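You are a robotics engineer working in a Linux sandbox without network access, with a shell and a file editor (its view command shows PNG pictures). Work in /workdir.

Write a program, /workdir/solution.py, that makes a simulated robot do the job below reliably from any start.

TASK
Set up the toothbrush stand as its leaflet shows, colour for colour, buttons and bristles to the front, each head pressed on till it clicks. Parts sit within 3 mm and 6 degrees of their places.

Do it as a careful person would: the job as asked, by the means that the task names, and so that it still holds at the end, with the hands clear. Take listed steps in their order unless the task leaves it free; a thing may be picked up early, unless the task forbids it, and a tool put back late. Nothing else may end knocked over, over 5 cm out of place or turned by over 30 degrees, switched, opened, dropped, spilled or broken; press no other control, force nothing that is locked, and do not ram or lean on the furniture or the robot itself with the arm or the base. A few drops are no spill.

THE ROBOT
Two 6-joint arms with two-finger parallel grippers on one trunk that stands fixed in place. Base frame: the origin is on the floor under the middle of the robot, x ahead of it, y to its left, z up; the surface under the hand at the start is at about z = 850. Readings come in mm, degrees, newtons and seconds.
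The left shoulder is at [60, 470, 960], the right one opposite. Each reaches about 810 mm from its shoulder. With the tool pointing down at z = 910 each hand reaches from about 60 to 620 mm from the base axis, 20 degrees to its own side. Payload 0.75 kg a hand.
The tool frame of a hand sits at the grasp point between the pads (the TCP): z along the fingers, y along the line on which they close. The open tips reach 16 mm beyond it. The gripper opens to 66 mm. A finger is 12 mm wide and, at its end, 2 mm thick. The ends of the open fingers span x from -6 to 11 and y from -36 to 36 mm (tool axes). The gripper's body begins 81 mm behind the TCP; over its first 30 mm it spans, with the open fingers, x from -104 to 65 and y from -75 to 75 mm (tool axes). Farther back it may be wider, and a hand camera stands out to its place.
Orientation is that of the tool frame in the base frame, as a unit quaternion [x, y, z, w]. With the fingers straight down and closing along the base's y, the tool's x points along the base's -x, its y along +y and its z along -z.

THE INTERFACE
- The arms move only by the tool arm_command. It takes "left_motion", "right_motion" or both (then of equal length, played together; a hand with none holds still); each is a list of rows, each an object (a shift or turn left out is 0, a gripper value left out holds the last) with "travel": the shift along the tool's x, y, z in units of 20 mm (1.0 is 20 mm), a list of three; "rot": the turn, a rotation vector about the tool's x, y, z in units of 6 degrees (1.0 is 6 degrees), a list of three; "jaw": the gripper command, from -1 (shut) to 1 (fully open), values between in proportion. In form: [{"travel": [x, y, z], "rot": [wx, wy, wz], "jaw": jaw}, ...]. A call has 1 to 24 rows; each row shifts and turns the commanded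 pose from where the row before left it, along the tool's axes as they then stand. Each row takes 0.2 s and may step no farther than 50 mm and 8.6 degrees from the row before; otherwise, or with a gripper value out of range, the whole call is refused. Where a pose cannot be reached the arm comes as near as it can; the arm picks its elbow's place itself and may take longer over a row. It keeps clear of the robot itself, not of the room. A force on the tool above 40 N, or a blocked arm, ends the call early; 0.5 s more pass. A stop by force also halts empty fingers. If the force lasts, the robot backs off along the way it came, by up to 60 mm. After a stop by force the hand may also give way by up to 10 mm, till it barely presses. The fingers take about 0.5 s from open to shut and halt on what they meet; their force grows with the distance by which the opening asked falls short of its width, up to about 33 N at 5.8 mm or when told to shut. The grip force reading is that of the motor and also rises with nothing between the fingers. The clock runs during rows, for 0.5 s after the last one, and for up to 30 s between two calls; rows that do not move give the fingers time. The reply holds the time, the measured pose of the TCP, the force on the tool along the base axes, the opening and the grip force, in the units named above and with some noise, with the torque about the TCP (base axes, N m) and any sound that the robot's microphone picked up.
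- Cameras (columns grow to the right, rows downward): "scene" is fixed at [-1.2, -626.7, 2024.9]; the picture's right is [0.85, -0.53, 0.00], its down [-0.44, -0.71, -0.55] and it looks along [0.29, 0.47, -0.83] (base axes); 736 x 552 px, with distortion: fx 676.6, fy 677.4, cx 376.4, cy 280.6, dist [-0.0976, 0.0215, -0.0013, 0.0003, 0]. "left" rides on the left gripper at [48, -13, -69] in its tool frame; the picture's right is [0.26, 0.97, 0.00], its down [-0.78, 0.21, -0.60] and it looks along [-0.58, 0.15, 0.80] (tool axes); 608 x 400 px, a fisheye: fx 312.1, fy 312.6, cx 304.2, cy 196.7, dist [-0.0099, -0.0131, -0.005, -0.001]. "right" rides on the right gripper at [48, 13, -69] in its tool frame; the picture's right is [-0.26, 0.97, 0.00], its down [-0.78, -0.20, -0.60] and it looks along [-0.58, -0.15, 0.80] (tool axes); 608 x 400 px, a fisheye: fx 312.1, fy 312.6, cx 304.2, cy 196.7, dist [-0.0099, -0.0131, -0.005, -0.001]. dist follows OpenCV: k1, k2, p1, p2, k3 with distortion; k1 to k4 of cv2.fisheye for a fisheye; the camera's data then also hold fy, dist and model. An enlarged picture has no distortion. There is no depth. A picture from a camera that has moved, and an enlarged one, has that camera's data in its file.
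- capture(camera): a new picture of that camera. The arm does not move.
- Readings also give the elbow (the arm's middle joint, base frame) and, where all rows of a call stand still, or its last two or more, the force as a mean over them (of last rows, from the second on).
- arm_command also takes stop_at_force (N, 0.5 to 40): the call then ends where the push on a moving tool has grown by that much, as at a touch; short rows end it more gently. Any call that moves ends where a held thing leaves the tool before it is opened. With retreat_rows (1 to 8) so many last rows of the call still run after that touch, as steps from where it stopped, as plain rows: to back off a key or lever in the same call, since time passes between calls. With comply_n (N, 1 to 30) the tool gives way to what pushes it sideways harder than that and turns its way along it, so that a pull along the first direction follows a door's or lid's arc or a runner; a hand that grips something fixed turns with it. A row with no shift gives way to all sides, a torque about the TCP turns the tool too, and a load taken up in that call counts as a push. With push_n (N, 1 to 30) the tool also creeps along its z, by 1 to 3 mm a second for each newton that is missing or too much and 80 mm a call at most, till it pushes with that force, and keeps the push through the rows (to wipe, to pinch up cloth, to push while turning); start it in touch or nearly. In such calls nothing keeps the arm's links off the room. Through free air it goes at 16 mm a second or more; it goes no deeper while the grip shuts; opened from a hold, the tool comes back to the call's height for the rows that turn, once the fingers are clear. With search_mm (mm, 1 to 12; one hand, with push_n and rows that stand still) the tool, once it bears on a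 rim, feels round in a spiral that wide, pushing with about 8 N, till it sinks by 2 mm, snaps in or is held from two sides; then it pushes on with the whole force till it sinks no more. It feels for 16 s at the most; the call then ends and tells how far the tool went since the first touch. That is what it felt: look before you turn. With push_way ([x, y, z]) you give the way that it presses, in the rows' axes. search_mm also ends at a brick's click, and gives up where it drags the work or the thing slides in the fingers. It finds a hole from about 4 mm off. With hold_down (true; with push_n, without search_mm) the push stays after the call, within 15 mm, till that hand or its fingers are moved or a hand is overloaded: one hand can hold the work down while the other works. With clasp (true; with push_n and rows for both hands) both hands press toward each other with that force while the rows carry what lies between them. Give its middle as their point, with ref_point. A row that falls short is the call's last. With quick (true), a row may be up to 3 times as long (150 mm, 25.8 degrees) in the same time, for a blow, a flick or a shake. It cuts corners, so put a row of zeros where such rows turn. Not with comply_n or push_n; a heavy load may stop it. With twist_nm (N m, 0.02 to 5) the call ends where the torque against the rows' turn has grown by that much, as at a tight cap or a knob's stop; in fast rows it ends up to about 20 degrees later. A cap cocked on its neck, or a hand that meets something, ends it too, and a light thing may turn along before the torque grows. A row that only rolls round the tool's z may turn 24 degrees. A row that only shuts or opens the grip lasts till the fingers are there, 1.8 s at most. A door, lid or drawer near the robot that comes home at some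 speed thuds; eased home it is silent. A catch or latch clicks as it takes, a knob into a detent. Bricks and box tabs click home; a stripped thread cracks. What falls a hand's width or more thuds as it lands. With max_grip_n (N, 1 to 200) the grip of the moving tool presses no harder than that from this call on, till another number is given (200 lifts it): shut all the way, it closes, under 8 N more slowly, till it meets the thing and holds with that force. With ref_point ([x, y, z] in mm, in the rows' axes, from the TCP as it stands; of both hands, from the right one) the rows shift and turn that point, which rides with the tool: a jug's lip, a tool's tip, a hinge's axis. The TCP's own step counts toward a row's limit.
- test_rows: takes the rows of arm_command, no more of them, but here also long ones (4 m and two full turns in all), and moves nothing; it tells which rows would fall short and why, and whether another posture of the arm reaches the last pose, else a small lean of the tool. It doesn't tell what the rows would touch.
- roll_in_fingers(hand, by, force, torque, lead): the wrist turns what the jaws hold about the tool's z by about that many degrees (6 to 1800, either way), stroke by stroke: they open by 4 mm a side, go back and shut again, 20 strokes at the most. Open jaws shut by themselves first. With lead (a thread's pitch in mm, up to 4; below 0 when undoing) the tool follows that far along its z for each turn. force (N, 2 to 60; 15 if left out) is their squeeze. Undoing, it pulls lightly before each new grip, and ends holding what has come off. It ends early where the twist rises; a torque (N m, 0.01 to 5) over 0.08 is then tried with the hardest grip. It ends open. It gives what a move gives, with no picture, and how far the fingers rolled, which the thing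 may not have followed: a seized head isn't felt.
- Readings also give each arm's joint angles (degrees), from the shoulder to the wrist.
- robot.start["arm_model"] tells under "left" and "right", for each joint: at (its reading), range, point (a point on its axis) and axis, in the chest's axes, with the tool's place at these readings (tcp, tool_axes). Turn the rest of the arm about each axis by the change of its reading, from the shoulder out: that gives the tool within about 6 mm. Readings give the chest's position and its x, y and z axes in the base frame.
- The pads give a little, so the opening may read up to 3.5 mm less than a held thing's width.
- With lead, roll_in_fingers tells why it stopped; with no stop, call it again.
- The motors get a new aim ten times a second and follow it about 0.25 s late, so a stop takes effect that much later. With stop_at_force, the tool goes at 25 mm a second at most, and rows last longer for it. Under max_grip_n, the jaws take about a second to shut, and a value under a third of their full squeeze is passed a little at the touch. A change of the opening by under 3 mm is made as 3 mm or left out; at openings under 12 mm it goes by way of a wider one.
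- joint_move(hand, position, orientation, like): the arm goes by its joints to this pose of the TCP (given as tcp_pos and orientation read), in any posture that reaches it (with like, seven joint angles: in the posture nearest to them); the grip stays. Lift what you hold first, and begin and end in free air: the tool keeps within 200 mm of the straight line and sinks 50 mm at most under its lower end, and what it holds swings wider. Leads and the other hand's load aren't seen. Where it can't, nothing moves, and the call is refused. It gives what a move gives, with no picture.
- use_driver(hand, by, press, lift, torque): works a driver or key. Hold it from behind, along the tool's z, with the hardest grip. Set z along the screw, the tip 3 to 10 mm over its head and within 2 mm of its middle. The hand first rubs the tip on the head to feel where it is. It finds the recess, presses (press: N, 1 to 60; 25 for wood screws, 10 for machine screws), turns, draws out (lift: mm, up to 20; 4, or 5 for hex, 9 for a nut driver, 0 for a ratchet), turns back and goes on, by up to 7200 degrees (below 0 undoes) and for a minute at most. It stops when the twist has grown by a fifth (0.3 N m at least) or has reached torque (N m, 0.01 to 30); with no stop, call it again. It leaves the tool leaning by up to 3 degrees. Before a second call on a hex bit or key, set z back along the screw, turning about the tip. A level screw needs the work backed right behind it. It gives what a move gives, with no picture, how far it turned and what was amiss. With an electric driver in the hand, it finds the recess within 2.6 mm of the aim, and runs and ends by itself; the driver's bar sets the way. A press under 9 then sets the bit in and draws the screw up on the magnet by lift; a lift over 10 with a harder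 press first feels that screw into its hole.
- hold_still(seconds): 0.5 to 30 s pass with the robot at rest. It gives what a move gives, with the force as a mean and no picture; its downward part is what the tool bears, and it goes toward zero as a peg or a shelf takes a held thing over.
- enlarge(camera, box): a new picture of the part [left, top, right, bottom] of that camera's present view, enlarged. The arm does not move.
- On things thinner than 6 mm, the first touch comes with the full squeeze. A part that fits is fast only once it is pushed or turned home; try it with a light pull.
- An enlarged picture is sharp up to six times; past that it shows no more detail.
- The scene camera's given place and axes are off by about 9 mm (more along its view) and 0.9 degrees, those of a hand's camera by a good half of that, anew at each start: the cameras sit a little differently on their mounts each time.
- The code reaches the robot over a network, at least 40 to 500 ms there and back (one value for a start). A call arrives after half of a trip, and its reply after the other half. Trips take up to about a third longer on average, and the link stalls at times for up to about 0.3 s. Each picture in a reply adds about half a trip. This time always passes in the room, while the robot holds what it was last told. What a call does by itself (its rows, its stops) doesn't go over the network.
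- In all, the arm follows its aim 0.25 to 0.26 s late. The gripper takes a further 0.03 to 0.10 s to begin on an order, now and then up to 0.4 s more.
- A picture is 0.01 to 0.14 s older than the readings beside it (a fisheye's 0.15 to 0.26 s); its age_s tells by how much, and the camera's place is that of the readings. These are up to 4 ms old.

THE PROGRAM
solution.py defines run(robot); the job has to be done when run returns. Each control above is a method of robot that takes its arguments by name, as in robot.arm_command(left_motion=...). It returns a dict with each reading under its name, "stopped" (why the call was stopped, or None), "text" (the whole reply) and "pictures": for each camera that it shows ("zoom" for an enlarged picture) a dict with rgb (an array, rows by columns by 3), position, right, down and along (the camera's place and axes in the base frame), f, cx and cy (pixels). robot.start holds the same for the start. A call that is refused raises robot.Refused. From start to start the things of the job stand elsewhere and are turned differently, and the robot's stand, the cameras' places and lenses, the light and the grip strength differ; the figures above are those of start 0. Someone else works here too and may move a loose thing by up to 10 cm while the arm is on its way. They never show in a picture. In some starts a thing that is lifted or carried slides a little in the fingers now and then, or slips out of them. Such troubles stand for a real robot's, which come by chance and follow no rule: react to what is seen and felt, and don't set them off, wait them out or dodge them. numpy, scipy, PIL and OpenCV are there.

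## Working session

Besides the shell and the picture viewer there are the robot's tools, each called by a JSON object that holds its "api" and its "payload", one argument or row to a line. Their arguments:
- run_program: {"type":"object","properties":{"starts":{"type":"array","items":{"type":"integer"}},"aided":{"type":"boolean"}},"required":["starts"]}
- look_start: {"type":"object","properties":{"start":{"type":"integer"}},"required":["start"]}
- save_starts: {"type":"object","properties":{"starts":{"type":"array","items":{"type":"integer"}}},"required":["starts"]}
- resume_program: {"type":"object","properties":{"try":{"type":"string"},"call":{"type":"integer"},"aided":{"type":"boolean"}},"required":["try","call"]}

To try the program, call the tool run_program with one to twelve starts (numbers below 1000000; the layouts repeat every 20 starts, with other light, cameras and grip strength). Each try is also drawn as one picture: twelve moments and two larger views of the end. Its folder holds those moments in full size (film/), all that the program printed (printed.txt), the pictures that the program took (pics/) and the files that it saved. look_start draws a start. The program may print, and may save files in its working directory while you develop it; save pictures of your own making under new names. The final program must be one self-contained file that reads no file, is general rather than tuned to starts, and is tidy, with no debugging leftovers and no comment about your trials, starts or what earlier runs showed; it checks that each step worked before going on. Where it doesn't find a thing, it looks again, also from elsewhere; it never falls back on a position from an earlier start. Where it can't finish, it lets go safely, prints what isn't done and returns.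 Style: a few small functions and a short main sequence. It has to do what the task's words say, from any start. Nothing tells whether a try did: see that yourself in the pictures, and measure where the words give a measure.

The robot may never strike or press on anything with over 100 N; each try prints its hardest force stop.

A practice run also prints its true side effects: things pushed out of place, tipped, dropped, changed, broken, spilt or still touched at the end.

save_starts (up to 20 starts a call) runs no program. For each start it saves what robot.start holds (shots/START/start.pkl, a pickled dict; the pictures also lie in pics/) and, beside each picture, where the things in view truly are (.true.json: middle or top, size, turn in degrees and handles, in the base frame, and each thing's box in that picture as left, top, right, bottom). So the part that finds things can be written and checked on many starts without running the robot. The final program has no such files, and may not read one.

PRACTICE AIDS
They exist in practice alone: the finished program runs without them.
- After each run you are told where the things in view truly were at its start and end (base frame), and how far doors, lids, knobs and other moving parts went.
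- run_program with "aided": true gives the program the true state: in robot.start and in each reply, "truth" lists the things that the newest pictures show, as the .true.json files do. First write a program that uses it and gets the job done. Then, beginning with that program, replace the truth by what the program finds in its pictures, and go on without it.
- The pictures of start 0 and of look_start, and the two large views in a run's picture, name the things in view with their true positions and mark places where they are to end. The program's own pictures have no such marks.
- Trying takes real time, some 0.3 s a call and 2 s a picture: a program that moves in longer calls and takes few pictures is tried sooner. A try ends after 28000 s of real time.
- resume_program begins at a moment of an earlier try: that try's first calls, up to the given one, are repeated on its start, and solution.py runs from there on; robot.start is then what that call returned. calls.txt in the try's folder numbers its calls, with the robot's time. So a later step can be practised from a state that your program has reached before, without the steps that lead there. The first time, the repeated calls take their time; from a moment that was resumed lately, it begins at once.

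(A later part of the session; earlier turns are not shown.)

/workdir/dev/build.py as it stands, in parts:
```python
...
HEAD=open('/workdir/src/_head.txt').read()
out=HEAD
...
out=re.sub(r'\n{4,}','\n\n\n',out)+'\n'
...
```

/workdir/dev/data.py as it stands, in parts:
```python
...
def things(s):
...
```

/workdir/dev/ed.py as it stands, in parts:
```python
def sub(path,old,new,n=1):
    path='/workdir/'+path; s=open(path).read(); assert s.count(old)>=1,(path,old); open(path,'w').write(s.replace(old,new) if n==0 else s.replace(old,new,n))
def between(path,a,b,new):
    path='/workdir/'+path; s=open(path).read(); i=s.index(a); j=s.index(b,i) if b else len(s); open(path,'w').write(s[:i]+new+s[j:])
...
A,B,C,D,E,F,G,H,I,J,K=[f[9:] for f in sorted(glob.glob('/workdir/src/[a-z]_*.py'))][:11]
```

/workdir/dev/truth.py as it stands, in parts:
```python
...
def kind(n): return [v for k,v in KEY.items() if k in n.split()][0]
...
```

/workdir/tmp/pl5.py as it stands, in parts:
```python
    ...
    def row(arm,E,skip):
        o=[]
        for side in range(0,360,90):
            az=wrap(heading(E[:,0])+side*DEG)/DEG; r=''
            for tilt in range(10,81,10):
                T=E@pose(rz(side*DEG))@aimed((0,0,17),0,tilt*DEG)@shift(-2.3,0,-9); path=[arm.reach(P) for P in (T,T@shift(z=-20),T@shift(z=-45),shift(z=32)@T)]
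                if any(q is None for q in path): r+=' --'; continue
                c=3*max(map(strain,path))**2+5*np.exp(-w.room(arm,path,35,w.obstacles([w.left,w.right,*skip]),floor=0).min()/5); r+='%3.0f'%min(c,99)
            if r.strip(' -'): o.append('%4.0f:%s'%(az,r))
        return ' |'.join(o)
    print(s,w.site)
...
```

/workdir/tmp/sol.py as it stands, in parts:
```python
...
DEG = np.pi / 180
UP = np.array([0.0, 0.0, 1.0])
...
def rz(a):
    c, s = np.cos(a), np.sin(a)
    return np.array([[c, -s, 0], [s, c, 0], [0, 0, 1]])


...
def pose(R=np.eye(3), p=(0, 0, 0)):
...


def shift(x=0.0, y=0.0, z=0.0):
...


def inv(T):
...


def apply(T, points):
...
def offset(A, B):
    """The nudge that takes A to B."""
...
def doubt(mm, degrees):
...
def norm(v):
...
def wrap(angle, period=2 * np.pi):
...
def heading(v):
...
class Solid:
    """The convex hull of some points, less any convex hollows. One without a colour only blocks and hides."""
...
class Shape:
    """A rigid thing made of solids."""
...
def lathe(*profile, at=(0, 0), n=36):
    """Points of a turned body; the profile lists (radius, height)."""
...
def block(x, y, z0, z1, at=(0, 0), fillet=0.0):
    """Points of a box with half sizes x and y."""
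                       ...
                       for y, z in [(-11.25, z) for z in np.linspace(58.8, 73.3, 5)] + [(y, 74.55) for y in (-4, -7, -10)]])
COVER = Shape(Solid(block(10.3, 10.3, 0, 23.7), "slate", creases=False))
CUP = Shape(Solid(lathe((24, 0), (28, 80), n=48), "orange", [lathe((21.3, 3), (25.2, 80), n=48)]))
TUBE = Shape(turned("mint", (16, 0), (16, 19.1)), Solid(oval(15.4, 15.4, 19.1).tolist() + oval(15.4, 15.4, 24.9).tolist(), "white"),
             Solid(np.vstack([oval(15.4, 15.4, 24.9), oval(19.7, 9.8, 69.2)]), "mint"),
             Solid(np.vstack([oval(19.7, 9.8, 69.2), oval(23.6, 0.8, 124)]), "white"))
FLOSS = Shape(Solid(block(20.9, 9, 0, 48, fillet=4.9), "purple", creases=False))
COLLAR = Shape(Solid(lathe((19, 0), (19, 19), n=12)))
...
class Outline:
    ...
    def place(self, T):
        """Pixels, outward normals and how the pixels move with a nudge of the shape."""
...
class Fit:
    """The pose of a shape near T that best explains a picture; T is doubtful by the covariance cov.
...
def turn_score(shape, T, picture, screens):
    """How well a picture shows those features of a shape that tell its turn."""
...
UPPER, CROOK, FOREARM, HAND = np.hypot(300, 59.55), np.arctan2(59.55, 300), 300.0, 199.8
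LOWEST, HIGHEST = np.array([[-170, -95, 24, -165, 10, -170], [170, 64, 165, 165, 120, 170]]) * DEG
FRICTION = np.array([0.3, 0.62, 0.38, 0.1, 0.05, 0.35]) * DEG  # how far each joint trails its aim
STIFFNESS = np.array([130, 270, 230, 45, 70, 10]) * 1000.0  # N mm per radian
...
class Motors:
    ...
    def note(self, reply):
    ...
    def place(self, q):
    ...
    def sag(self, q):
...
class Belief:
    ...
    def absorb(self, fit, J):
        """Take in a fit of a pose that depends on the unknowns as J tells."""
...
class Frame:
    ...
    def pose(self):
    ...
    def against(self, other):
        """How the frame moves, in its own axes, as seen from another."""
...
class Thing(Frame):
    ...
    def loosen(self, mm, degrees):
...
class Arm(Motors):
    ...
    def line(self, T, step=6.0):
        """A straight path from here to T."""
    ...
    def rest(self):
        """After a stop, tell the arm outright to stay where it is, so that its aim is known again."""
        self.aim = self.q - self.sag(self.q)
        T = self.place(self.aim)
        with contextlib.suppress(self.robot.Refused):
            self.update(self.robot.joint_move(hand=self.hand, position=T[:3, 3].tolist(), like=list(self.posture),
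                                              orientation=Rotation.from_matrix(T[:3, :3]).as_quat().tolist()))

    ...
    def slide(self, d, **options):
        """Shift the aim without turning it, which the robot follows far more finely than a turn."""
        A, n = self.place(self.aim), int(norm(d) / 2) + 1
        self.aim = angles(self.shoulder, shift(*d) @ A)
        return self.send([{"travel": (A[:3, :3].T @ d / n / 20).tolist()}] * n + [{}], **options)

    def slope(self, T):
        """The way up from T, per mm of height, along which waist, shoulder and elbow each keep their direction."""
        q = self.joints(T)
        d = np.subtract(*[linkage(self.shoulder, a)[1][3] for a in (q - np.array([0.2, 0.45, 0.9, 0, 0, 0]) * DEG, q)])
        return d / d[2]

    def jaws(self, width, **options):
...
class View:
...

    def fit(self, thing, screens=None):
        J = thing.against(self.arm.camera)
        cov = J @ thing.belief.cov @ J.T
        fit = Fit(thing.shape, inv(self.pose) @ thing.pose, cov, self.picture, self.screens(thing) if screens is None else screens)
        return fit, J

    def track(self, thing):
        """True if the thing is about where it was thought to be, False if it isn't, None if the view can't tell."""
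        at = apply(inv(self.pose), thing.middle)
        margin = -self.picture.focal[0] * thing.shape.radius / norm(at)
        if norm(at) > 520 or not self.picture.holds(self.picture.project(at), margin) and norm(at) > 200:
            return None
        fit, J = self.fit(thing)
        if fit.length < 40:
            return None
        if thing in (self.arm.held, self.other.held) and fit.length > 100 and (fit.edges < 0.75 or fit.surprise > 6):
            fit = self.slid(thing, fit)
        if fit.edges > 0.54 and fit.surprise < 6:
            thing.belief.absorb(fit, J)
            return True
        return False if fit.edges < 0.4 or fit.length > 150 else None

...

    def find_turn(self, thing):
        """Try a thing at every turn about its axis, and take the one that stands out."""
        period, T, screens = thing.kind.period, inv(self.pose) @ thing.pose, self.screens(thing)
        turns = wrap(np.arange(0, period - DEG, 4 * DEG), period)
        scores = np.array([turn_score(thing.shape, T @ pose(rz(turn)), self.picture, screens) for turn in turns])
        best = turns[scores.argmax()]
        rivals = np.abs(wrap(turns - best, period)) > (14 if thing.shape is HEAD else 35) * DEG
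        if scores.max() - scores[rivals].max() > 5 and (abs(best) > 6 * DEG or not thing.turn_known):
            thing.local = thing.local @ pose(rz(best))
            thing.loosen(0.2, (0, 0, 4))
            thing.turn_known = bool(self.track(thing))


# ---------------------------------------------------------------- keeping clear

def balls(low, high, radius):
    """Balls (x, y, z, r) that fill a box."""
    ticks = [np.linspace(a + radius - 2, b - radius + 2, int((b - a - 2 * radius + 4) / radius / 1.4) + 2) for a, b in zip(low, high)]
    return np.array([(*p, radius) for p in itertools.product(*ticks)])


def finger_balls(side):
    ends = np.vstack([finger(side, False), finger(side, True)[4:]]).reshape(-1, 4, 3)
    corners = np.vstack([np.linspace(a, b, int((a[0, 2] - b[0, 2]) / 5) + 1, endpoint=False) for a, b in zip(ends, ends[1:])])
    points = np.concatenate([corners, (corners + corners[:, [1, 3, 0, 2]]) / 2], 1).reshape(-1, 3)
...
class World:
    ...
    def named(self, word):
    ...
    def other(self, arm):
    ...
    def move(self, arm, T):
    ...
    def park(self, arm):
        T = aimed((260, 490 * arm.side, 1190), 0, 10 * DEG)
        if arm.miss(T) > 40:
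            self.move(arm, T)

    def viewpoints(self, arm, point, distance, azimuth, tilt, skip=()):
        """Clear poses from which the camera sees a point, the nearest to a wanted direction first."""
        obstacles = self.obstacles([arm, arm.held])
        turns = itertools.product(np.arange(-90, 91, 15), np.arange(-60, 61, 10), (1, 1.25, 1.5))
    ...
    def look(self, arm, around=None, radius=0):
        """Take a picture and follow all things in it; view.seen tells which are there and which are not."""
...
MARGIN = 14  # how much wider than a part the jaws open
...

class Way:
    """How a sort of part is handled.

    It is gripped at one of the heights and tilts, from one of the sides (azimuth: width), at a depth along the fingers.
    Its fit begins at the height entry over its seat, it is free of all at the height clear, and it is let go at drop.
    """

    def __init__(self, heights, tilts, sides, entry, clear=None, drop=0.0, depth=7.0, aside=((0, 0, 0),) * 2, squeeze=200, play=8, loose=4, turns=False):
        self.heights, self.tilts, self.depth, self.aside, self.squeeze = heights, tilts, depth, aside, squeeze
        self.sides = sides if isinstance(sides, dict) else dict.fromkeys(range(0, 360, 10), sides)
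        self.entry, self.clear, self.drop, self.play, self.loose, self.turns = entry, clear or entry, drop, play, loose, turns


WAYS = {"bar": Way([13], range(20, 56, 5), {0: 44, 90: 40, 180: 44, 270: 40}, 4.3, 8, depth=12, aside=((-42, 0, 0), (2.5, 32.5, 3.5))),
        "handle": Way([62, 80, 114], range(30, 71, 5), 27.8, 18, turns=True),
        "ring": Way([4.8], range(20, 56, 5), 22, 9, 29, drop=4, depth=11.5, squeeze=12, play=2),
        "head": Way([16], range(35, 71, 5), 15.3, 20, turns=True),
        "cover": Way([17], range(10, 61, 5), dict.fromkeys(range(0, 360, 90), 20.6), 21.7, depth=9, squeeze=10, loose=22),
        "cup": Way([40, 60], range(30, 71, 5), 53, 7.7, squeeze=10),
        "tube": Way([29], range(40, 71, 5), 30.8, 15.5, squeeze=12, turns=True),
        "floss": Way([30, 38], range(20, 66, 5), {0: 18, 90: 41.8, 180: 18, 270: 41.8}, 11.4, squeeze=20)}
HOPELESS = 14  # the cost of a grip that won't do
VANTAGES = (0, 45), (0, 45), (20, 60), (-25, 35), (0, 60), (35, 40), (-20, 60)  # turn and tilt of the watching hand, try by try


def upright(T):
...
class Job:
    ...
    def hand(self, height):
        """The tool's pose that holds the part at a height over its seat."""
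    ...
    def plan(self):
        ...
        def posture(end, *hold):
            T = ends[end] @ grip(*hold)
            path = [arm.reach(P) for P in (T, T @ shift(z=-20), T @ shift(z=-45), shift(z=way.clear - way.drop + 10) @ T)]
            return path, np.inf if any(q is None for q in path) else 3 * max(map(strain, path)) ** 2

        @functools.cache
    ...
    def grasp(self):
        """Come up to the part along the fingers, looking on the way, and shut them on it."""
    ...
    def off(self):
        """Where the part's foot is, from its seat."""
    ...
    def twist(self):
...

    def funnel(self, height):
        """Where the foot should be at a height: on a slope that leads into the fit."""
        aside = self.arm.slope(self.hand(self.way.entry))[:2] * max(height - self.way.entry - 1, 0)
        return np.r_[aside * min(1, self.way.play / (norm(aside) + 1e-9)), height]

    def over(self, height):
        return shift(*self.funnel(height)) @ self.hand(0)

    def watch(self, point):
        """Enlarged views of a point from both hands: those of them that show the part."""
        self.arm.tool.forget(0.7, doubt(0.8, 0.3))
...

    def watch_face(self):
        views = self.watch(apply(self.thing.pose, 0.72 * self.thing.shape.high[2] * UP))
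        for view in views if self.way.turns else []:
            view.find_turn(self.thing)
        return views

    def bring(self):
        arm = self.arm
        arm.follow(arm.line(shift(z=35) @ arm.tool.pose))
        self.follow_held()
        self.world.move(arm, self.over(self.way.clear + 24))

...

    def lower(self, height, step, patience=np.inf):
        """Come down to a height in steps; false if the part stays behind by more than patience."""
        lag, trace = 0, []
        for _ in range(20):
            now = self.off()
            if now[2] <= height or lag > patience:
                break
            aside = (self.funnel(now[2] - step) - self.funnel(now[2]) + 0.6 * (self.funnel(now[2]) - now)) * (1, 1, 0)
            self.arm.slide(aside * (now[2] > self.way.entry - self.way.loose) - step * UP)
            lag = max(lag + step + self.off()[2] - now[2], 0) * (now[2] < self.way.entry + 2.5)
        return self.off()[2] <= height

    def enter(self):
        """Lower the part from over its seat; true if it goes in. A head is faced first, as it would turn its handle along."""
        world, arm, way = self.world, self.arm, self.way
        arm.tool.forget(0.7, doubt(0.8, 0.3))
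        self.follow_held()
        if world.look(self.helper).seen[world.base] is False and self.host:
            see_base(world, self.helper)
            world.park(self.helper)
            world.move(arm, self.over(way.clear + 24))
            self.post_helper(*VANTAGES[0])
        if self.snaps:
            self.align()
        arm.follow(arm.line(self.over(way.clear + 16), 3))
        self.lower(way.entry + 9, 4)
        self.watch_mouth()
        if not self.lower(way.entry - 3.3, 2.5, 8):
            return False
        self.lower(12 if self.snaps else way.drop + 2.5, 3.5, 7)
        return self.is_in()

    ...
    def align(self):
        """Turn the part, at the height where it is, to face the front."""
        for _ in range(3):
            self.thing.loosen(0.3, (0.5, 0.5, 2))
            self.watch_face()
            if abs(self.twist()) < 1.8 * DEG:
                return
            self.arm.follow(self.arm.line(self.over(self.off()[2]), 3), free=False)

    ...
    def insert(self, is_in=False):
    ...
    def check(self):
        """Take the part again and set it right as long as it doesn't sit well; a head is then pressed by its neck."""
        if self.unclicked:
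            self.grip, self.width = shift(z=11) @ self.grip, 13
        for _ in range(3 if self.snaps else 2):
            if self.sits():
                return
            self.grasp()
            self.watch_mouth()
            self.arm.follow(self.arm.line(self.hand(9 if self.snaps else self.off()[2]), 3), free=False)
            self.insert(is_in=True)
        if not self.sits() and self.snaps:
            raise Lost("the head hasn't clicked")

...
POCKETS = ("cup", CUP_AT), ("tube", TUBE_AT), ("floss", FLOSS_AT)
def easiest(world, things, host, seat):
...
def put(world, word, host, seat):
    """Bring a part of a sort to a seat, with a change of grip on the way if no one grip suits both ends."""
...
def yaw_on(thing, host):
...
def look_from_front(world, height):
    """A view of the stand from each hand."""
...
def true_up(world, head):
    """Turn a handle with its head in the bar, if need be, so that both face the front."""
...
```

```bash
cd /workdir; cat src/k_main.py; cat dev/stub.py dev/hooks.py dev/build.py dev/lg.sh dev/ed.py
```

```text
from j_pick import *  # DEV

# ---------------------------------------------------------------- the job

BRUSHES = ("pink", "green", 65), ("white", "blue", -65), ("black", "yellow", 0)  # handle, ring and place along the bar
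POCKETS = ("cup", CUP_AT), ("tube", TUBE_AT), ("floss", FLOSS_AT)


def easiest(world, things, host, seat):
    return min((Job(world, arm, thing, host, seat) for arm in (world.left, world.right) for thing in things), key=lambda job: job.cost)


def relay(world, things, host, seat, limit):
    """The job that sets one of the things down where a second grip gets it to the seat for less than the limit."""
    best = None
    for thing in things:
        start, others = thing.local, world.obstacles([world.left, world.right, thing])
        room = np.min([shape.distance(apply(inv(T), world.spots + 12 * UP)) for shape, T in others], 0)
        spots = [world.spots[i] for i in np.argsort(-room)[:8] if room[i] > thing.shape.high[0] + 12]
        for spot, turn in itertools.product(spots, np.arange(0, thing.kind.period or 1, (thing.kind.period or 4) / 4)):
            there = pose(rz(turn), spot)
            thing.local = there
            second = easiest(world, [thing], host, seat).cost
            thing.local = start
            if second < limit:
                job = easiest(world, [thing], None, there)
                if max(job.cost, second) < limit:
                    best, limit = job, max(job.cost, second)
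            if limit < 2.5:
                return best
    return best


def put(world, word, host, seat):
    """Bring a part of a sort to a seat, with a change of grip on the way if no one grip suits both ends."""
    for thing in world.named(word):  # DEV
        if thing.placed and thing.parent is host and norm(thing.local[:3, 3] - seat[:3, 3]) < 9:  # DEV
            return thing  # DEV
    things = [thing for thing in world.named(word) if not thing.placed]
    for _ in range(6):
        for thing in things:
            locate(world, thing)
        job = direct = easiest(world, things, host, seat)
        if direct.cost > 6:
            job = relay(world, things, host, seat, direct.cost - 2) or direct
        if job.cost >= HOPELESS:
            raise Stuck(f"the {word} is out of reach")
        if job.do() and job is direct:
            return job.thing
        things = [job.thing]
    raise Stuck(f"the {word} can't be put in its place")


def yaw_on(thing, host):
    return heading((inv(host.pose) @ thing.pose)[:, 0])


def look_from_front(world, height):
    """A view of the stand from each hand."""
    point = apply(world.base.pose, (*ROW, height))
    for arm in (world.left, world.right):
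        world.visit(arm, world.viewpoints(arm, point, 250, -30 * arm.side * DEG, 50 * DEG, world.things))
    return [world.look(arm) for arm in (world.left, world.right)]


def true_up(world, head):
    """Turn a handle with its head in the bar, if need be, so that both face the front."""
    handle, bar = head.parent, head.parent.parent
    handle.loosen(0.2, (0.3, 0.3, 3))
    head.loosen(0.1, (0.1, 0.1, 2))
    look_from_front(world, 150)
    for arm, (thing, height) in itertools.product((world.left, world.right), ((handle, 98), (head, 60))):
        world.look(arm, apply(thing.pose, height * UP), 30).find_turn(thing)
    yaws = np.array([yaw_on(thing, world.base) for thing in (handle, head)])
    note("yaws", handle.name, yaws / DEG)  # DEV
    if np.abs(yaws).max() > 3.5 * DEG and abs(yaws.mean()) > 2 * DEG:
        job = easiest(world, [handle], bar, handle.local @ pose(rz(-yaws.mean())))
        if job.cost < HOPELESS:
            try:
                job.grasp()
                job.insert(is_in=True)
            except Stuck:
                job.arm.jaws(job.width + MARGIN)


def look_around(world):
    if world.fixtures:  # DEV
        return  # DEV
    world.park(world.left)
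    for arm in (world.right, world.left):
        calibrate(world, arm)
        survey(world, arm)
        world.park(arm)
    note("unknown", [t.name for t in world.things if not t.known])  # DEV
    furnish(world)
    note("mark", world, "surveyed")  # DEV


def face_base(world):
    if world.named("bar")[0].placed:  # DEV
        return  # DEV
    if norm(world.named("bar")[0].pose[:2, 3] - world.pivot[:2]) < 170:
        put(world, "bar", None, world.bar_spot)
    turn_base(world)
    slide_base(world, world.site)
    note("mark", world, "faced")  # DEV


def set_up(world):
    base = world.base
    bar = put(world, "bar", base, shift(*ROW, DECK))
    bar.local = bar.local @ pose(rz(np.pi * (bar.local[0, 0] < 0)))
    handles = [put(world, f"{colour} handle", bar, shift(x)) for colour, _, x in BRUSHES]
    for k in (0, 2, 1):
        put(world, f"{BRUSHES[k][1]} ring", handles[k], shift(z=136))
    heads = [put(world, "head", handles[k], pose(rz(-yaw_on(handles[k], base) / 2), 145 * UP)) for k in (1, 2, 0)]
    for head in heads:
        if any(t.placed for t in world.named("cover")):  # DEV
            break  # DEV
        true_up(world, head)
    note("mark", world, "trued")  # DEV
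    for head in heads:
        put(world, "cover", head, shift(0, -3.75, 54.3) @ pose(rz(-yaw_on(head, base) / 2)))
    for word, at in POCKETS:
        put(world, word, base, shift(*at, DECK))


def inspect(world):
    views = look_from_front(world, 110)
    for thing in world.things[1:]:
        answers = [view.seen[thing] for view in views]
        thing.placed = any(answers) or False not in answers


def let_go(world, arm):
    """Set down what a hand still holds, and take the hand away."""
    if arm.held:
        arm.slide((TABLE - 10 - arm.held.pose[2, 3]) * UP, stop_at_force=10)
        arm.jaws(66)
        arm.held = None
        arm.follow(arm.line(arm.tool.pose @ shift(z=-50)))
    world.park(arm)


def run(robot):
    world = World(robot)
    world = note("world", world) or world  # DEV
    try:
        look_around(world)
        face_base(world)
        set_up(world)
        inspect(world)
    except (Stuck, robot.Refused) as trouble:
        note("FAIL", __import__("traceback").format_exc())  # DEV
        print(f"Stopped: {trouble}.")
    for arm in (world.left, world.right):
        with contextlib.suppress(Stuck, robot.Refused):
            let_go(world, arm)
    undone = [thing.name for thing in world.things[1:] if not thing.placed]
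    print("Not in place: " + ", ".join(undone) if undone else "The stand is set up.")
import os; os.environ['OMP_NUM_THREADS']=os.environ['OPENBLAS_NUM_THREADS']='1'
import sys; sys.path[:0]=['/workdir/dev','/workdir/src']
import hooks,traceback,k_main
RESUME=None
def run(robot):
    try: k_main.run(hooks.restore(robot,RESUME) if RESUME else hooks.Rec(robot))
    except Exception as e:
        note('FAIL',traceback.format_exc()); print('FAIL',repr(e))
"""dev hooks: note() calls in the sources end up here"""
import builtins,os,pickle,time,sys
sys.path[:0]=['/workdir/src']
import numpy as np, cv2
cv2.setNumThreads(1)
from d_see import *
np.set_printoptions(precision=1,suppress=True,linewidth=220)
LOG=[]; S=dict(live=False,n=0,calls=0,fits=[],truth=None)
def say(*a):
    if S['live']:
        with open('log.txt','a') as f: print(f"[{S['calls']}]",*a,file=f)
def overlay(view):
    im=np.ascontiguousarray(view.picture.rgb[...,::-1])
    for t in view.things:
        if not t.known or norm(t.middle-view.pose[:3,3])>520: continue
        o=Outline(t.shape,inv(view.pose)@t.pose,view.picture,view.screens(t),300)
        if len(o.points)==0: continue
        m,tr=o.misses(1.5)
        for u,mm,tt in list(zip(o.pixels,m,tr))[::2]:
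            cv2.circle(im,tuple(np.round(u*16).astype(int)),9,(0,255,0) if abs(mm)<1.3 and tt>.3 else (255,0,255),-1,cv2.LINE_AA,4)
    return im
def short(n): return ''.join(w[:4] if i==0 else w[0].upper() for i,w in enumerate(n.split()))
def note(tag,*a):
    if not S['live']: LOG.append((tag,*a)); return
    if tag=='world': return S.get('world')
    if tag in('track','find'):
        v,t,f=a
        if f.length: S['fits'].append(f"{'?' if tag=='find' else ''}{short(getattr(t,'name','jaws'))} {f.edges:.2f}/{f.colour:.2f}/s{f.share:.1f}/z{f.surprise:.0f}".replace('0.','.'))
    elif tag=='view':
        S['n']+=1; v=a[0]; os.makedirs('ov',exist_ok=True); cv2.imwrite(f"ov/{S['n']:03d}.jpg",overlay(v),[1,88])
        say(f"view {S['n']} {v.arm.hand[0]}",' '.join(S['fits'])); S['fits']=[]
    elif tag=='follow':
        arm,q,free=a; d=arm.place(arm.q)[:3,3]-arm.place(q)[:3,3]
        say('  go',arm.place(q)[:3,3].round(),'miss',d,'dq',np.array2string((arm.q-q)/DEG,precision=2),'F',arm.force.round(),'w',arm.width,'' if free else 'contact')
    elif tag=='truth':
        j=a[0]; TR=S['seen']
        def tp(t):
            c=[x for x in TR if x['k']==key(t.name)]
            if not c: return None
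            x=min(c,key=lambda x:norm(np.array(x['centre'])-t.middle)); return x
        x,b,h=tp(j.thing),tp(j.world.base),tp(j.host)
        if x and b:
            B=pose(rz(b['yaw']*DEG),(*b['centre'][:2],850)); per=j.thing.kind.period/DEG or 1e-9
            E=inv(j.world.base.pose)@j.thing.pose
            say('TRUE',j.thing.name,'at',apply(inv(B),x['centre']),'yaw %.0f'%wrap(x['yaw']-b['yaw'],per),'tilt',x['tilt'],'| est',apply(E,j.thing.shape.middle),'yaw %.1f'%wrap(heading(E[:,0])/DEG,per),'age',S['calls']-x['call'])
    elif tag in('mark','shot'):
        w=a[0]; r=w.robot; objs=[w,w.left,w.right]
        for o in objs: o.robot=None
        for arm in objs[1:]: arm.lens.cache={}; arm.lens.light=arm.lens.tones=arm.lens.smooth=arm.lens.rgb=None
        os.makedirs('st',exist_ok=True); Saver(open(f"st/{'v' if tag=='shot' else ''}{S['calls']}.pkl",'wb')).dump(w)
        for o in objs: o.robot=r
        if tag=='mark': say('MARK',*a[1:],'cpu %.0f'%time.process_time())
    else: say(tag,*a)
builtins.note=note
def fixed():
    import c_parts as c
    d={('shape',n):k.shape for n,k in c.KINDS.items()}; d.update({('kind',n):k for n,k in c.KINDS.items()}); d['collar',]=c.COLLAR; d['leaflet',]=c.LEAFLET
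    return d
class Saver(pickle.Pickler):
    def persistent_id(s,o):
        if type(o).__name__ in('Shape','Kind'): return next((k for k,v in fixed().items() if v is o),('none',))
class Loader(pickle.Unpickler):
    def persistent_load(s,k): return fixed().get(k)
def load(path):
    w=Loader(open(path,'rb')).load()
    import c_parts as c
    for t in w.things: t.kind=c.KINDS[t.name]; t.shape=t.kind.shape
    return w
def shot(run,call):
    "the world before the picture of that call, and its view"
    import glob,json,f_world
    run=glob.glob(f'/workdir/runs/{run}*')[0]; w=load(f'{run}/st/v{call}.pkl'); d=pickle.load(open(f'{run}/st/p{call}.pkl','rb'))
    d['rgb']=cv2.imdecode(d['rgb'],1); return w,f_world.View(w,getattr(w,d['hand']),d)
def key(n):
    n=n.split(); return next((k for k in('base','bar','white','black','pink','blue','green','yellow','cover','head','cup','tube','floss') if k in n),' '.join(n))
S['seen']=[]
def spy(truth):
    "keeps the newest true places and logs what has moved"
    truth=truth['things'] if isinstance(truth,dict) else truth
    for t in truth:
        if 'centre' not in t: continue
        t=dict(t,k=key(t['name']),call=S['calls']); same=[x for x in S['seen'] if x['k']==t['k']]
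        d=lambda x:norm(np.subtract(x['centre'],t['centre'])); old=min(same,key=d) if same else None
        if old and (d(old)<12 or t['k'] not in('head','cover')): S['seen'].remove(old)
        if old and (d(old)>3 or abs(t['tilt']-old['tilt'])>3 or abs(wrap(t['yaw']-old['yaw'],360))>3): S.setdefault('moves',[]).append(f"{t['k']} {t['centre']} y{t['yaw']:.0f} t{t['tilt']} d{d(old):.0f}".replace('.0',''))
        S['seen'].append(t)
    if S.get('moves'): say('  spy','; '.join(S.pop('moves')))
class Rec:
    "wraps robot: counts and logs calls"
    def __init__(s,robot,calls=0):
        s._r=robot; s.start=robot.start; s.Refused=robot.Refused; s.f=open('log.pkl','wb'); S.update(live=True,calls=calls)
    def __getattr__(s,name):
        def call(**kw):
            r=getattr(s._r,name)(**kw); S['calls']+=1
            for p in (r.get('pictures') or {}).values():
                os.makedirs('st',exist_ok=True); pickle.dump({**p,'hand':kw.get('camera'),'rgb':cv2.imencode('.png',p['rgb'])[1]},open(f"st/p{S['calls']}.pkl",'wb'))
            if r.get('truth') and r.get('pictures'): spy(r['truth'])
            d={k:v for k,v in r.items() if k not in('pictures','scene','left','right','zoom')}
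            pickle.dump((name,kw,d),s.f); s.f.flush()
            extra=[l for l in r['text'].splitlines() if any(w in l.lower() for w in('sound','click','thud','heard'))]
            if r['stopped'] or extra: say('!!',name,r['stopped'],*extra)
            return r
        return call
def restore(robot,path):
    w=load(path); robot=Rec(robot,int(os.path.basename(path)[:-4].lstrip('v')))
    for o in(w,w.left,w.right): o.robot=robot
    for t in w.things: t.__dict__.setdefault('failed_grips',[])
    S['world']=w
    return robot
"joins the sources into one file"
import glob,re,sys
HEAD=open('/workdir/src/_head.txt').read()
out=HEAD
for f in sorted(glob.glob('/workdir/src/[a-z]_*.py')):
    s=''.join(l for l in open(f) if not l.rstrip().endswith('# DEV')).strip('\n')
    out+=('\n\n\n' if not f.endswith('a_geo.py') else '')+s
out=re.sub(r'\n{4,}','\n\n\n',out)+'\n'
assert 'note(' not in out.replace('self.note(','').replace('def note(','')
compile(out,'x','exec'); open(sys.argv[1],'w').write(out); print(len(out.splitlines()),'lines')
#!/bin/bash
# lg.sh RUN pattern
for d in /workdir/runs/$1*; do echo "== $(basename $d) $(tail -1 $d/printed.txt | cut -c1-150)"; grep -E "$2" $d/log.txt | cut -c1-${3:-170}; done
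def sub(path,old,new,n=1):
    path='/workdir/'+path; s=open(path).read(); assert s.count(old)>=1,(path,old); open(path,'w').write(s.replace(old,new) if n==0 else s.replace(old,new,n))
def between(path,a,b,new):
    path='/workdir/'+path; s=open(path).read(); i=s.index(a); j=s.index(b,i) if b else len(s); open(path,'w').write(s[:i]+new+s[j:])
import glob
A,B,C,D,E,F,G,H,I,J,K=[f[9:] for f in sorted(glob.glob('/workdir/src/[a-z]_*.py'))][:11]
```

```bash
cd /workdir; cat tmp/y6.py; echo -----; cat tmp/pl4.py; echo ----; cat tmp/y9.py; ls runs | tail -12; df -h /workdir | tail -1
```

```text
import os; os.environ['OMP_NUM_THREADS']=os.environ['OPENBLAS_NUM_THREADS']='1'
import sys,copy; sys.path[:0]=['/workdir/dev']
from hooks import *
import k_main,d_see,time
from k_main import *
D=pickle.load(open('/workdir/tmp/heads.pkl','rb'))
def tufts(e=doubt(.12,.1),p=3,col=3.7,yw=-10.8,yb=-11.25,z0=58.2,r=1.5):
    return Shape(*[Solid([(x+u,y+t,z+v) for v,u,_ in lathe((r,0),n=6) for t in(0,0.05)],c,creases=False) for x,y,c in((-col,yw,'white'),(0,yb,'bristle'),(col,yw,'white')) for z in z0+p*np.arange(6)],error=e)
def ev(S,yerr,verbose=True):
    R=[]
    for d in D:
        w,v=shot(d['run'],d['call']-1); h=w.things[d['idx']]
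        if norm(v.pose[:3,3]-h.middle)>120: continue
        err=lambda:d['true']-heading((inv(w.base.pose)@h.pose)[:,0])/DEG
        e0=err(); h.loosen(0,(0,0,3))
        fit,J=v.fit(h)
        if fit.length>=40 and fit.edges>.54:
            fit.error=np.diag(doubt(0.12,(0.1,0.1,yerr))**2); w.belief.absorb(fit,J)
        e1=err(); T=inv(v.pose)@h.pose; eye=inv(T)[:3,3]; ang=wrap(heading(eye)/DEG+90,360)
        if abs(ang)>55: continue
        J=h.against(v.arm.camera); t0=time.time(); f=Fit(S,T,J@w.belief.cov@J.T,v.picture,[])
        if f.length: w.belief.absorb(f,J)
        R.append((e0,e1,err(),ang,f.edges,f.colour,d['held'],*offset(T,f.T)[:3]))
        if verbose: print(d['run'],d['call'],np.round(R[-1],2).tolist(),'%.2f'%(time.time()-t0))
    R=np.array(R); ok=np.abs(R[:,0])<12
    print(len(R),'rms',np.sqrt((R[ok,:3]**2).mean(0)).round(2).tolist(),'max',np.abs(R[ok,:3]).max(0),'edges %.2f'%R[:,4].mean(),'slope',np.polyfit(R[ok,3],R[ok,2],1).round(3).tolist(),R[ok,7:].mean(0).round(2).tolist())
    return R
if __name__=='__main__': ev(tufts(),4)
-----
import sys; sys.path[:0]=['/workdir/dev']
from fake import *
import k_main,time
out=[]
def detail(j):
    o=[]; w=j.world; arm=j.arm
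    for E,T in ((upright(j.thing.pose),)*2,(j.goal@shift(z=j.way.drop),)*2):
        T=E@j.grip; path=[arm.joints(P) for P in (T,T@shift(z=-20),T@shift(z=-45),shift(z=j.way.clear-j.way.drop+10)@T)]; wd=min(j.width+MARGIN,66)
        obs=[(t.name,t.shape,t.pose) for t in w.things if t is not j.thing]+[('fix%d'%i,*f) for i,f in enumerate(w.fixtures)]+[('self',j.thing.shape,E)]
        g=sorted((w.room(arm,path[:3] if n=='self' else path,wd,[(s,P)],floor=0).min(),n) for n,s,P in obs)[:2]
        o.append('az%.0f s%.1f '%(heading(T[:,2])/DEG,max(map(strain,path)))+','.join('%s %.0f'%(hooks.short(n),d) for d,n in g))
    return '[h%s t%s '%j.chosen[1][0][1:3]+' | '.join(o)+']'
def do(j):
    out.append('%s%s%.1f'%(j.thing.name[0],j.arm.hand[0].upper(),j.cost)+(detail(j) if j.cost>float(sys.argv[2]) else '')); j.thing.reset(j.host,j.seat,doubt(1,1)); j.thing.placed=True
Job.carry=Job.do=do; Job.check=lambda j:None; k_main.locate=lambda w,t:None; k_main.turn_base=lambda w:None
k_main.slide_base=lambda w,p:w.base.reset(None,pose(rz(FACING),p),doubt(1,1))
for s in eval(sys.argv[1]):
    w=fake(s); out.clear(); t=time.time()
    try: set_up(w)
    except Stuck as e: out.append(str(e))
    print(s,*out,'%.0fs'%(time.time()-t),flush=True)
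----
import os; os.environ['OMP_NUM_THREADS']=os.environ['OPENBLAS_NUM_THREADS']='1'
import sys,glob,pickle,re,numpy as np
sys.path[:0]=['/workdir/dev']
from hooks import *
import hooks,k_main
def calls(d):
    f=open(d+'/log.pkl','rb')
    while 1:
        try: yield pickle.load(f)
        except EOFError: return
word=sys.argv[1]; D=[]
for d in sorted(glob.glob('/workdir/runs/04[23]*')):
    L=open(d+'/log.txt').read().splitlines(); C=list(calls(d)); N=lambda l:int(re.match(r'\[(\d+)',l)[1])
    T={}
    for i,(n,kw,rep) in enumerate(C):
        t=rep.get('truth')
        if t and n in('capture','enlarge'): T[i+1]=[x for x in (t['things'] if isinstance(t,dict) else t) if 'centre' in x]
    for l in L:
        if f'] plan {word}' not in l: continue
        a=N(l)-6; b=min([N(m) for m in L if 'MARK '+word in m and N(m)>a]+[len(C)])
        for c in range(a,b+1):
            if c not in T or not os.path.exists(f'{d}/st/v{c}.pkl'): continue
            tr=[x for x in T[c] if key(x['name'])==key(word)]
            if not tr: continue
            by=[x['yaw'] for k in T if k<=c for x in T[k] if key(x['name'])=='base'][-1]
            w=load(f'{d}/st/v{c}.pkl'); h=w.named(word)[0]
            D.append(dict(run=d.split('/')[-1],call=c,held=h in(w.left.held,w.right.held),placed=h.placed,zoom=C[c-1][0]=='enlarge',cam=C[c-1][1]['camera'],idx=w.things.index(h),true=wrap(tr[0]['yaw']-by,360)))
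pickle.dump(D,open(f'tmp/{word.split()[0]}.pkl','wb')); print(len(D),sum(d['held'] for d in D))
042_start30
042_start33
042_start38
043_start40
043_start46
043_start49
043_start50
043_start51
043_start52
043_start54
043_start55
044_start54
/dev/vda        252G  9.9G   72G  13% /
```

View /workdir/start0/pics/000_scene.png

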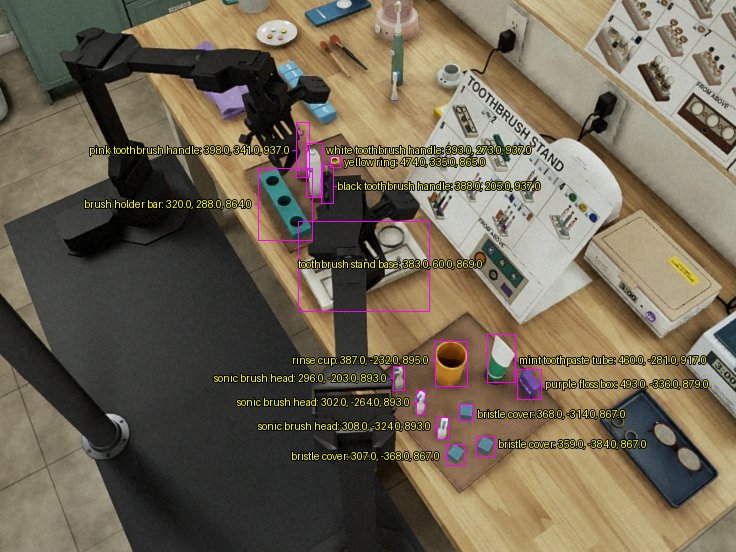

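```bash
cd /workdir; cp -r src tmp/src_044; cat > tmp/e45.py <<'EOF'
import sys; sys.path[:0]=['/workdir/dev']
from ed import *
# parts
sub(C,'''COVER = Shape(''','''TUFTS = Shape(*[Solid([(x + u, y, z + v) for v, u, _ in lathe((1.5, 0), n=6) for y in (-11.5, -11.45)], colour, creases=False)
                for x, colour in ((-3.8, "white"), (0, "bristle"), (3.8, "white")) for z in 58.45 + 3 * np.arange(6)],
              error=doubt((0.05, 0.7, 0.7), 0.1))
COVER = Shape(''')
sub(C,'''FLOSS = Shape(Solid(block(20.9, 9, 0, 48, fillet=4.9), "purple", creases=False))''',
'''TUBE_SIDE = Shape(*TUBE.solids, error=doubt(0.12, (0.1, 0.1, 12)))  # only a view from above tells the tube's turn
FLOSS = Shape(Solid(block(20.9, 9, 0, 48, fillet=4.9), "purple", creases=False), error=doubt(0.35, 0.3))''')
# arm
sub(E,'[-170, -95, 24,','[-170, -95, 30,')
sub(E,'''FRICTION =''','''STRETCH = 602.0  # the farthest that the wrist gets from the shoulder
FRICTION =''')
sub(F,'''        A, n = self.place(self.aim), int(norm(d) / 2) + 1
''','''        A, n = self.place(self.aim), int(norm(d) / 2) + 1
        wrist = A[:3, 3] + d - HAND * A[:3, 2] - self.shoulder
        d = d - wrist * max(1 - STRETCH / norm(wrist), 0)
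''')
sub(F,'along which waist, shoulder and elbow each keep their direction','along which shoulder and elbow each keep their direction')
sub(F,'np.array([0.2, 0.45, 0.9, 0, 0, 0])','np.array([0, 0.45, 0.9, 0, 0, 0])')
sub(F,'''After a stop, tell the arm outright to stay where it is, so that its aim is known again."""
        self.aim = self.q - self.sag(self.q)''','''Tell the arm outright to stay where it is, so that its aim is known again."""
        self.aim, self.bias = self.q - self.sag(self.q), np.zeros(6)''')
sub(G,'''            self.move(arm, T)

    def viewpoints''','''            self.move(arm, T)
        if np.abs(arm.bias).max() > 1.6 * DEG:
            arm.rest()

    def viewpoints''')
between(F,'    def fit(self, thing, screens=None):','    def track(','''    def fit(self, thing, screens=None, shape=None):
        J, T = thing.against(self.arm.camera), inv(self.pose) @ thing.pose
        if thing.shape is TUBE and (self.is_held(thing) or inv(T)[2, 3] < 170):
            shape = TUBE_SIDE
        screens = self.screens(thing) if screens is None else screens
        return Fit(shape or thing.shape, T, J @ thing.belief.cov @ J.T, self.picture, screens), J

    def is_held(self, thing):
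        return thing in (self.arm.held, self.other.held)

''')
sub(F,'if thing in (self.arm.held, self.other.held) and fit.length','if self.is_held(thing) and fit.length')
between(F,'    def find_turn(self, thing):',None,'''    def find_turn(self, thing):
        """Try a thing at every turn about its axis that it may have, and take the one that stands out."""
        period, T, screens = thing.kind.period, inv(self.pose) @ thing.pose, self.screens(thing)
        turns = np.arange(-36, 37, 4) * DEG if thing.turn_known else np.arange(0, period - DEG, 4 * DEG)
        scores = np.array([turn_score(thing.shape, T @ pose(rz(turn)), self.picture, screens) for turn in turns])
        best = turns[scores.argmax()]
        rivals = np.abs(wrap(turns - best, period)) > (14 if thing.shape is HEAD else 35) * DEG
        note("turn", thing.name, *np.round([best / DEG, scores.max(), scores[rivals].max()]))  # DEV
        if scores.max() - scores[rivals].max() > 5 and (abs(best) > 6 * DEG or not thing.turn_known):
            thing.local = thing.local @ pose(rz(best))
            thing.loosen(0.2, (0, 0, 4))
            thing.turn_known = bool(self.track(thing)) or thing.turn_known

    def see_tufts(self, thing):
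        """Take a head's turn from the tips of its tufts; false if they don't show well."""
        eye = apply(inv(thing.pose), self.pose[:3, 3])
        if thing.shape is not HEAD or -eye[1] < 0.57 * norm(eye[:2]) or self.picture.focal[0] < 3.5 * norm(eye - TUFTS.middle):
            return False
        fit, J = self.fit(thing, [], TUFTS)
        note("tufts", self.arm.hand, *np.round([fit.edges, fit.share, heading(eye) / DEG + 90, offset(inv(self.pose) @ thing.pose, fit.T)[5] / DEG], 2))  # DEV
        if fit.edges > 0.8:
            thing.belief.absorb(fit, J)
        return fit.edges > 0.8
''')
# handling
between(J,'class Way:','HOPELESS','''class Way:
    """How a sort of part is handled.

    It is gripped at one of the heights and tilts, from one of the sides (azimuth: width), at a depth along the fingers.
    Its fit begins at the height entry over its seat, it is free of all at the height clear, and it is let go at drop.
    On the way in it may stray by play, it can be steered for the depth loose, and it is drawn to its host's back by nestle.
    """

    def __init__(self, heights, tilts, sides, entry, clear=None, drop=0.0, depth=7.0, aside=((0, 0, 0),) * 2, squeeze=200,
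                 play=8, loose=4, nestle=0.0, turns=False):
        self.heights, self.tilts, self.depth, self.aside, self.squeeze = heights, tilts, depth, aside, squeeze
        self.sides = sides if isinstance(sides, dict) else dict.fromkeys(range(0, 360, 10), sides)
        self.entry, self.clear, self.drop = entry, clear or entry, drop
        self.play, self.loose, self.nestle, self.turns = play, loose, nestle, turns


WAYS = {"bar": Way([13], range(20, 56, 5), {0: 44, 90: 40, 180: 44, 270: 40}, 4.3, 8, depth=12, aside=((-42, 0, 0), (2.5, 32.5, 3.5))),
        "handle": Way([62, 80, 114], range(30, 71, 5), 27.8, 18, turns=True),
        "ring": Way([4.8], range(20, 56, 5), 22, 9, 29, drop=4, depth=11.5, squeeze=12, play=2),
        "head": Way([16], range(35, 71, 5), {22.5 + 45 * k: 14.1 for k in range(8)}, 20, turns=True),
        "cover": Way([17], range(10, 71, 5), dict.fromkeys(range(0, 360, 90), 20.6), 21.7, depth=9, squeeze=10, loose=22, nestle=2.2),
        "cup": Way([40, 60], range(30, 71, 5), 53, 7.7, squeeze=10),
        "tube": Way([29], range(40, 71, 5), 30.8, 15.5, squeeze=12),
        "floss": Way([30, 38], range(20, 66, 5), {0: 18, 90: 41.8, 180: 18, 270: 41.8}, 11.4, squeeze=20)}
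''')
sub(J,'''            return path, np.inf if any(q is None for q in path) else 3 * max(map(strain, path)) ** 2
''','''            if any(q is None for q in path):
                return path, np.inf
            return path, 3 * max(map(strain, path)) ** 2 + end * (max(55 - path[3][2] / DEG, 0) / 12) ** 2
''')
between(J,'    def funnel(self, height):','    def over(','''    def funnel(self, height):
        """Where the foot should be at a height: on a slope that leads into the fit."""
        way = self.way
        aside = self.arm.slope(self.hand(way.entry))[:2] * max(height - way.entry - 1, 0)
        aside *= min(1, way.play / (norm(aside) + 1e-9))
        if self.host:
            aside += self.host.pose[:2, 1] * np.interp(way.entry - height, (4, 14), (0, way.nestle))
        return np.r_[aside, height]

''')
between(J,'    def watch_face(self):','    def bring(','''    def watch_face(self):
        """The same views of the part's upper end, which tell its turn."""
        thing = self.thing
        thing.loosen(0, (0, 0, 2.5 * self.way.turns))
        views = self.watch(apply(thing.pose, 0.72 * thing.shape.high[2] * UP))
        if self.way.turns and not any([view.see_tufts(thing) for view in views]) and self.arm.held:
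            for view in views:
                view.find_turn(thing)
        return views

''')
sub(J,'''    def lower(self, height, step''','''    def centre(self):
        """Shift the part across the arm, where the waist's friction holds it back, till it is in line with its seat."""
        across = rz(self.arm.q[0])[:, 1]
        for _ in range(7):
            miss = (self.funnel(self.off()[2]) - self.off()) @ across
            if abs(miss) < 0.5:
                return
            self.arm.slide(np.copysign(np.clip(abs(miss), 1, 2.5), miss) * across)

    def lower(self, height, step''')
sub(J,'''            now = self.off()
            if now[2] <= height or lag > patience:
                break
''','''            if self.off()[2] <= height or lag > patience:
                break
            if 0.8 < self.off()[2] - self.way.entry < 11 and lag < 2:
                self.centre()
            now = self.off()
''')
sub(J,'''            self.thing.loosen(0.3, (0.5, 0.5, 2))
            self.watch_face()
            if abs(self.twist()) < 1.8 * DEG:''','''            self.watch_face()
            if abs(self.twist()) < 1.3 * DEG:''')
sub(J,'''                self.align()
            return True
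        self.thing.loosen(0.2, (0.3, 0.3, 1))
''','''                self.align()
            self.lower(self.way.drop + 0.3, 1.2, 2.5)
            return True
''')
sub(J,'self.arm.line(self.hand(9 if self.snaps else self.off()[2]), 3)','self.arm.line(self.over(9 if self.snaps else self.off()[2]), 3)')
between(K,'def true_up(','def look_around','''def true_up(world, handle):
    """Turn a handle in the bar, if need be, so that it faces the front with any head that it bears."""
    heads = [head for head in world.named("head") if head.parent is handle]
    look_from_front(world, 150)
    handle.loosen(0.2, (0.3, 0.3, 3))
    for arm in (world.left, world.right):
        world.look(arm, apply(handle.pose, 98 * UP), 30).find_turn(handle)
    for arm, head in itertools.product((world.left, world.right), heads):
        head.loosen(0.1, (0.1, 0.1, 1.5))
        world.look(arm, apply(head.pose, 55 * UP), 32).see_tufts(head)
    yaws = np.array([yaw_on(thing, world.base) for thing in (handle, *heads)])
    note("yaws", handle.name, yaws / DEG)  # DEV
    if np.abs(yaws).max() > 3.8 * DEG and abs(yaws.mean()) > 2 * DEG:
        job = easiest(world, [handle], handle.parent, handle.local @ pose(rz(-yaws.mean())))
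        if job.cost < HOPELESS:
            try:
                job.grasp()
                job.insert(is_in=True)
            except Stuck:
                job.arm.jaws(job.width + MARGIN)


''')
between(K,'    heads = [put(world, "head"','    for word, at in POCKETS','''    for handle in handles:
        if any(t.placed for t in world.named("head")):  # DEV
            break  # DEV
        true_up(world, handle)
    heads = [put(world, "head", handles[k], pose(rz(-0.7 * yaw_on(handles[k], base)), 145 * UP)) for k in (1, 2, 0)]
    for handle in handles:
        if any(t.placed for t in world.named("cover")):  # DEV
            break  # DEV
        true_up(world, handle)
    note("mark", world, "trued")  # DEV
    for head in heads:
        put(world, "cover", head, shift(0, -3.9, 54.3) @ pose(rz(-yaw_on(head, base) / 2)))
''')
sub(K,'''    views = look_from_front(world, 110)
    for thing in world.things[1:]:
        answers = [view.seen[thing] for view in views]
        thing.placed = any(answers) or False not in answers''','''    """Look whether all is still in its place; the covers answer for the heads under them."""
    views = look_from_front(world, 110)
    for thing in world.things[1:]:
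        answers = [view.seen[thing] for view in views]
        thing.placed = thing.shape is HEAD or any(answers) or False not in answers''')
EOF
python tmp/e45.py && python dev/build.py tmp/sol.py; cat dev/fake.py
```

```text
1815 lines
"a world laid out from the truth"
import sys; sys.path[:0]=['/workdir/dev','/workdir/src']
import hooks
from k_main import *
from data import things
def fake(s):
    w=hooks.load('/workdir/runs/023_start4/st/91.pkl'); w.fixtures=[]
    for arm in(w.left,w.right): arm.chain.errors*=0; arm.tool.local=np.eye(4)
    for t in w.things: t.known=False
    for k,T in things(s):
        n=k+' handle' if k in('white','black','pink') else k+' ring' if k in('blue','green','yellow') else k
        t=next(t for t in w.things if t.name==n and not t.known); t.reset(None,T,doubt(1,1)); t.known=True
    furnish(w); return w
```

```bash
cd /workdir; export OMP_NUM_THREADS=1 OPENBLAS_NUM_THREADS=1; sed -i 's/k_main.turn_base=lambda w:None/k_main.turn_base=lambda w:None; k_main.true_up=lambda w,h:None/; s/try: set_up(w)/try: k_main.face_base.__globals__["slide_base"](w,w.site); set_up(w)/' tmp/pl4.py; (python tmp/pl4.py "range(10)" 7 > tmp/p1.txt 2>&1 & python tmp/pl4.py "range(10,20)" 7 > tmp/p2.txt 2>&1; wait); cat tmp/p1.txt tmp/p2.txt | cut -c1-420
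```

```text
Traceback (most recent call last):
  File "/workdir/tmp/pl4.py", line 19, in <module>
    try: k_main.face_base.__globals__["slide_base"](w,w.site); set_up(w)
                                                               ~~~~~~^^^
  File "/workdir/src/k_main.py", line 113, in set_up
    bar = put(world, "bar", base, shift(*ROW, DECK))
  File "/workdir/src/k_main.py", line 43, in put
    job = direct = easiest(world, things, host, seat)
                   ~~~~~~~^^^^^^^^^^^^^^^^^^^^^^^^^^^
  File "/workdir/src/k_main.py", line 10, in easiest
    return min((Job(world, arm, thing, host, seat) for arm in (world.left, world.right) for thing in things), key=lambda job: job.cost)
  File "/workdir/src/k_main.py", line 10, in <genexpr>
    return min((Job(world, arm, thing, host, seat) for arm in (world.left, world.right) for thing in things), key=lambda job: job.cost)
                ~~~^^^^^^^^^^^^^^^^^^^^^^^^^^^^^^^
  File "/workdir/src/j_pick.py", line 43, in __init__
    self.cost = self.plan()
                ~~~~~~~~~^^
  File "/workdir/src/j_pick.py", line 94, in plan
    failures = sum(hand is arm and abs(wrap(side - s, 360)) < 15 for hand, s in thing.failed_grips)
                                                                                ^^^^^^^^^^^^^^^^^^
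AttributeError: 'Thing' object has no attribute 'failed_grips'
Traceback (most recent call last):
  File "/workdir/tmp/pl4.py", line 19, in <module>
    try: k_main.face_base.__globals__["slide_base"](w,w.site); set_up(w)
                                                               ~~~~~~^^^
  File "/workdir/src/k_main.py", line 113, in set_up
    bar = put(world, "bar", base, shift(*ROW, DECK))
  File "/workdir/src/k_main.py", line 43, in put
    job = direct = easiest(world, things, host, seat)
                   ~~~~~~~^^^^^^^^^^^^^^^^^^^^^^^^^^^
  File "/workdir/src/k_main.py", line 10, in easiest
    return min((Job(world, arm, thing, host, seat) for arm in (world.left, world.right) for thing in things), key=lambda job: job.cost)
  File "/workdir/src/k_main.py", line 10, in <genexpr>
    return min((Job(world, arm, thing, host, seat) for arm in (world.left, world.right) for thing in things), key=lambda job: job.cost)
                ~~~^^^^^^^^^^^^^^^^^^^^^^^^^^^^^^^
  File "/workdir/src/j_pick.py", line 43, in __init__
    self.cost = self.plan()
                ~~~~~~~~~^^
  File "/workdir/src/j_pick.py", line 94, in plan
    failures = sum(hand is arm and abs(wrap(side - s, 360)) < 15 for hand, s in thing.failed_grips)
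                                                                                ^^^^^^^^^^^^^^^^^^
AttributeError: 'Thing' object has no attribute 'failed_grips'
```

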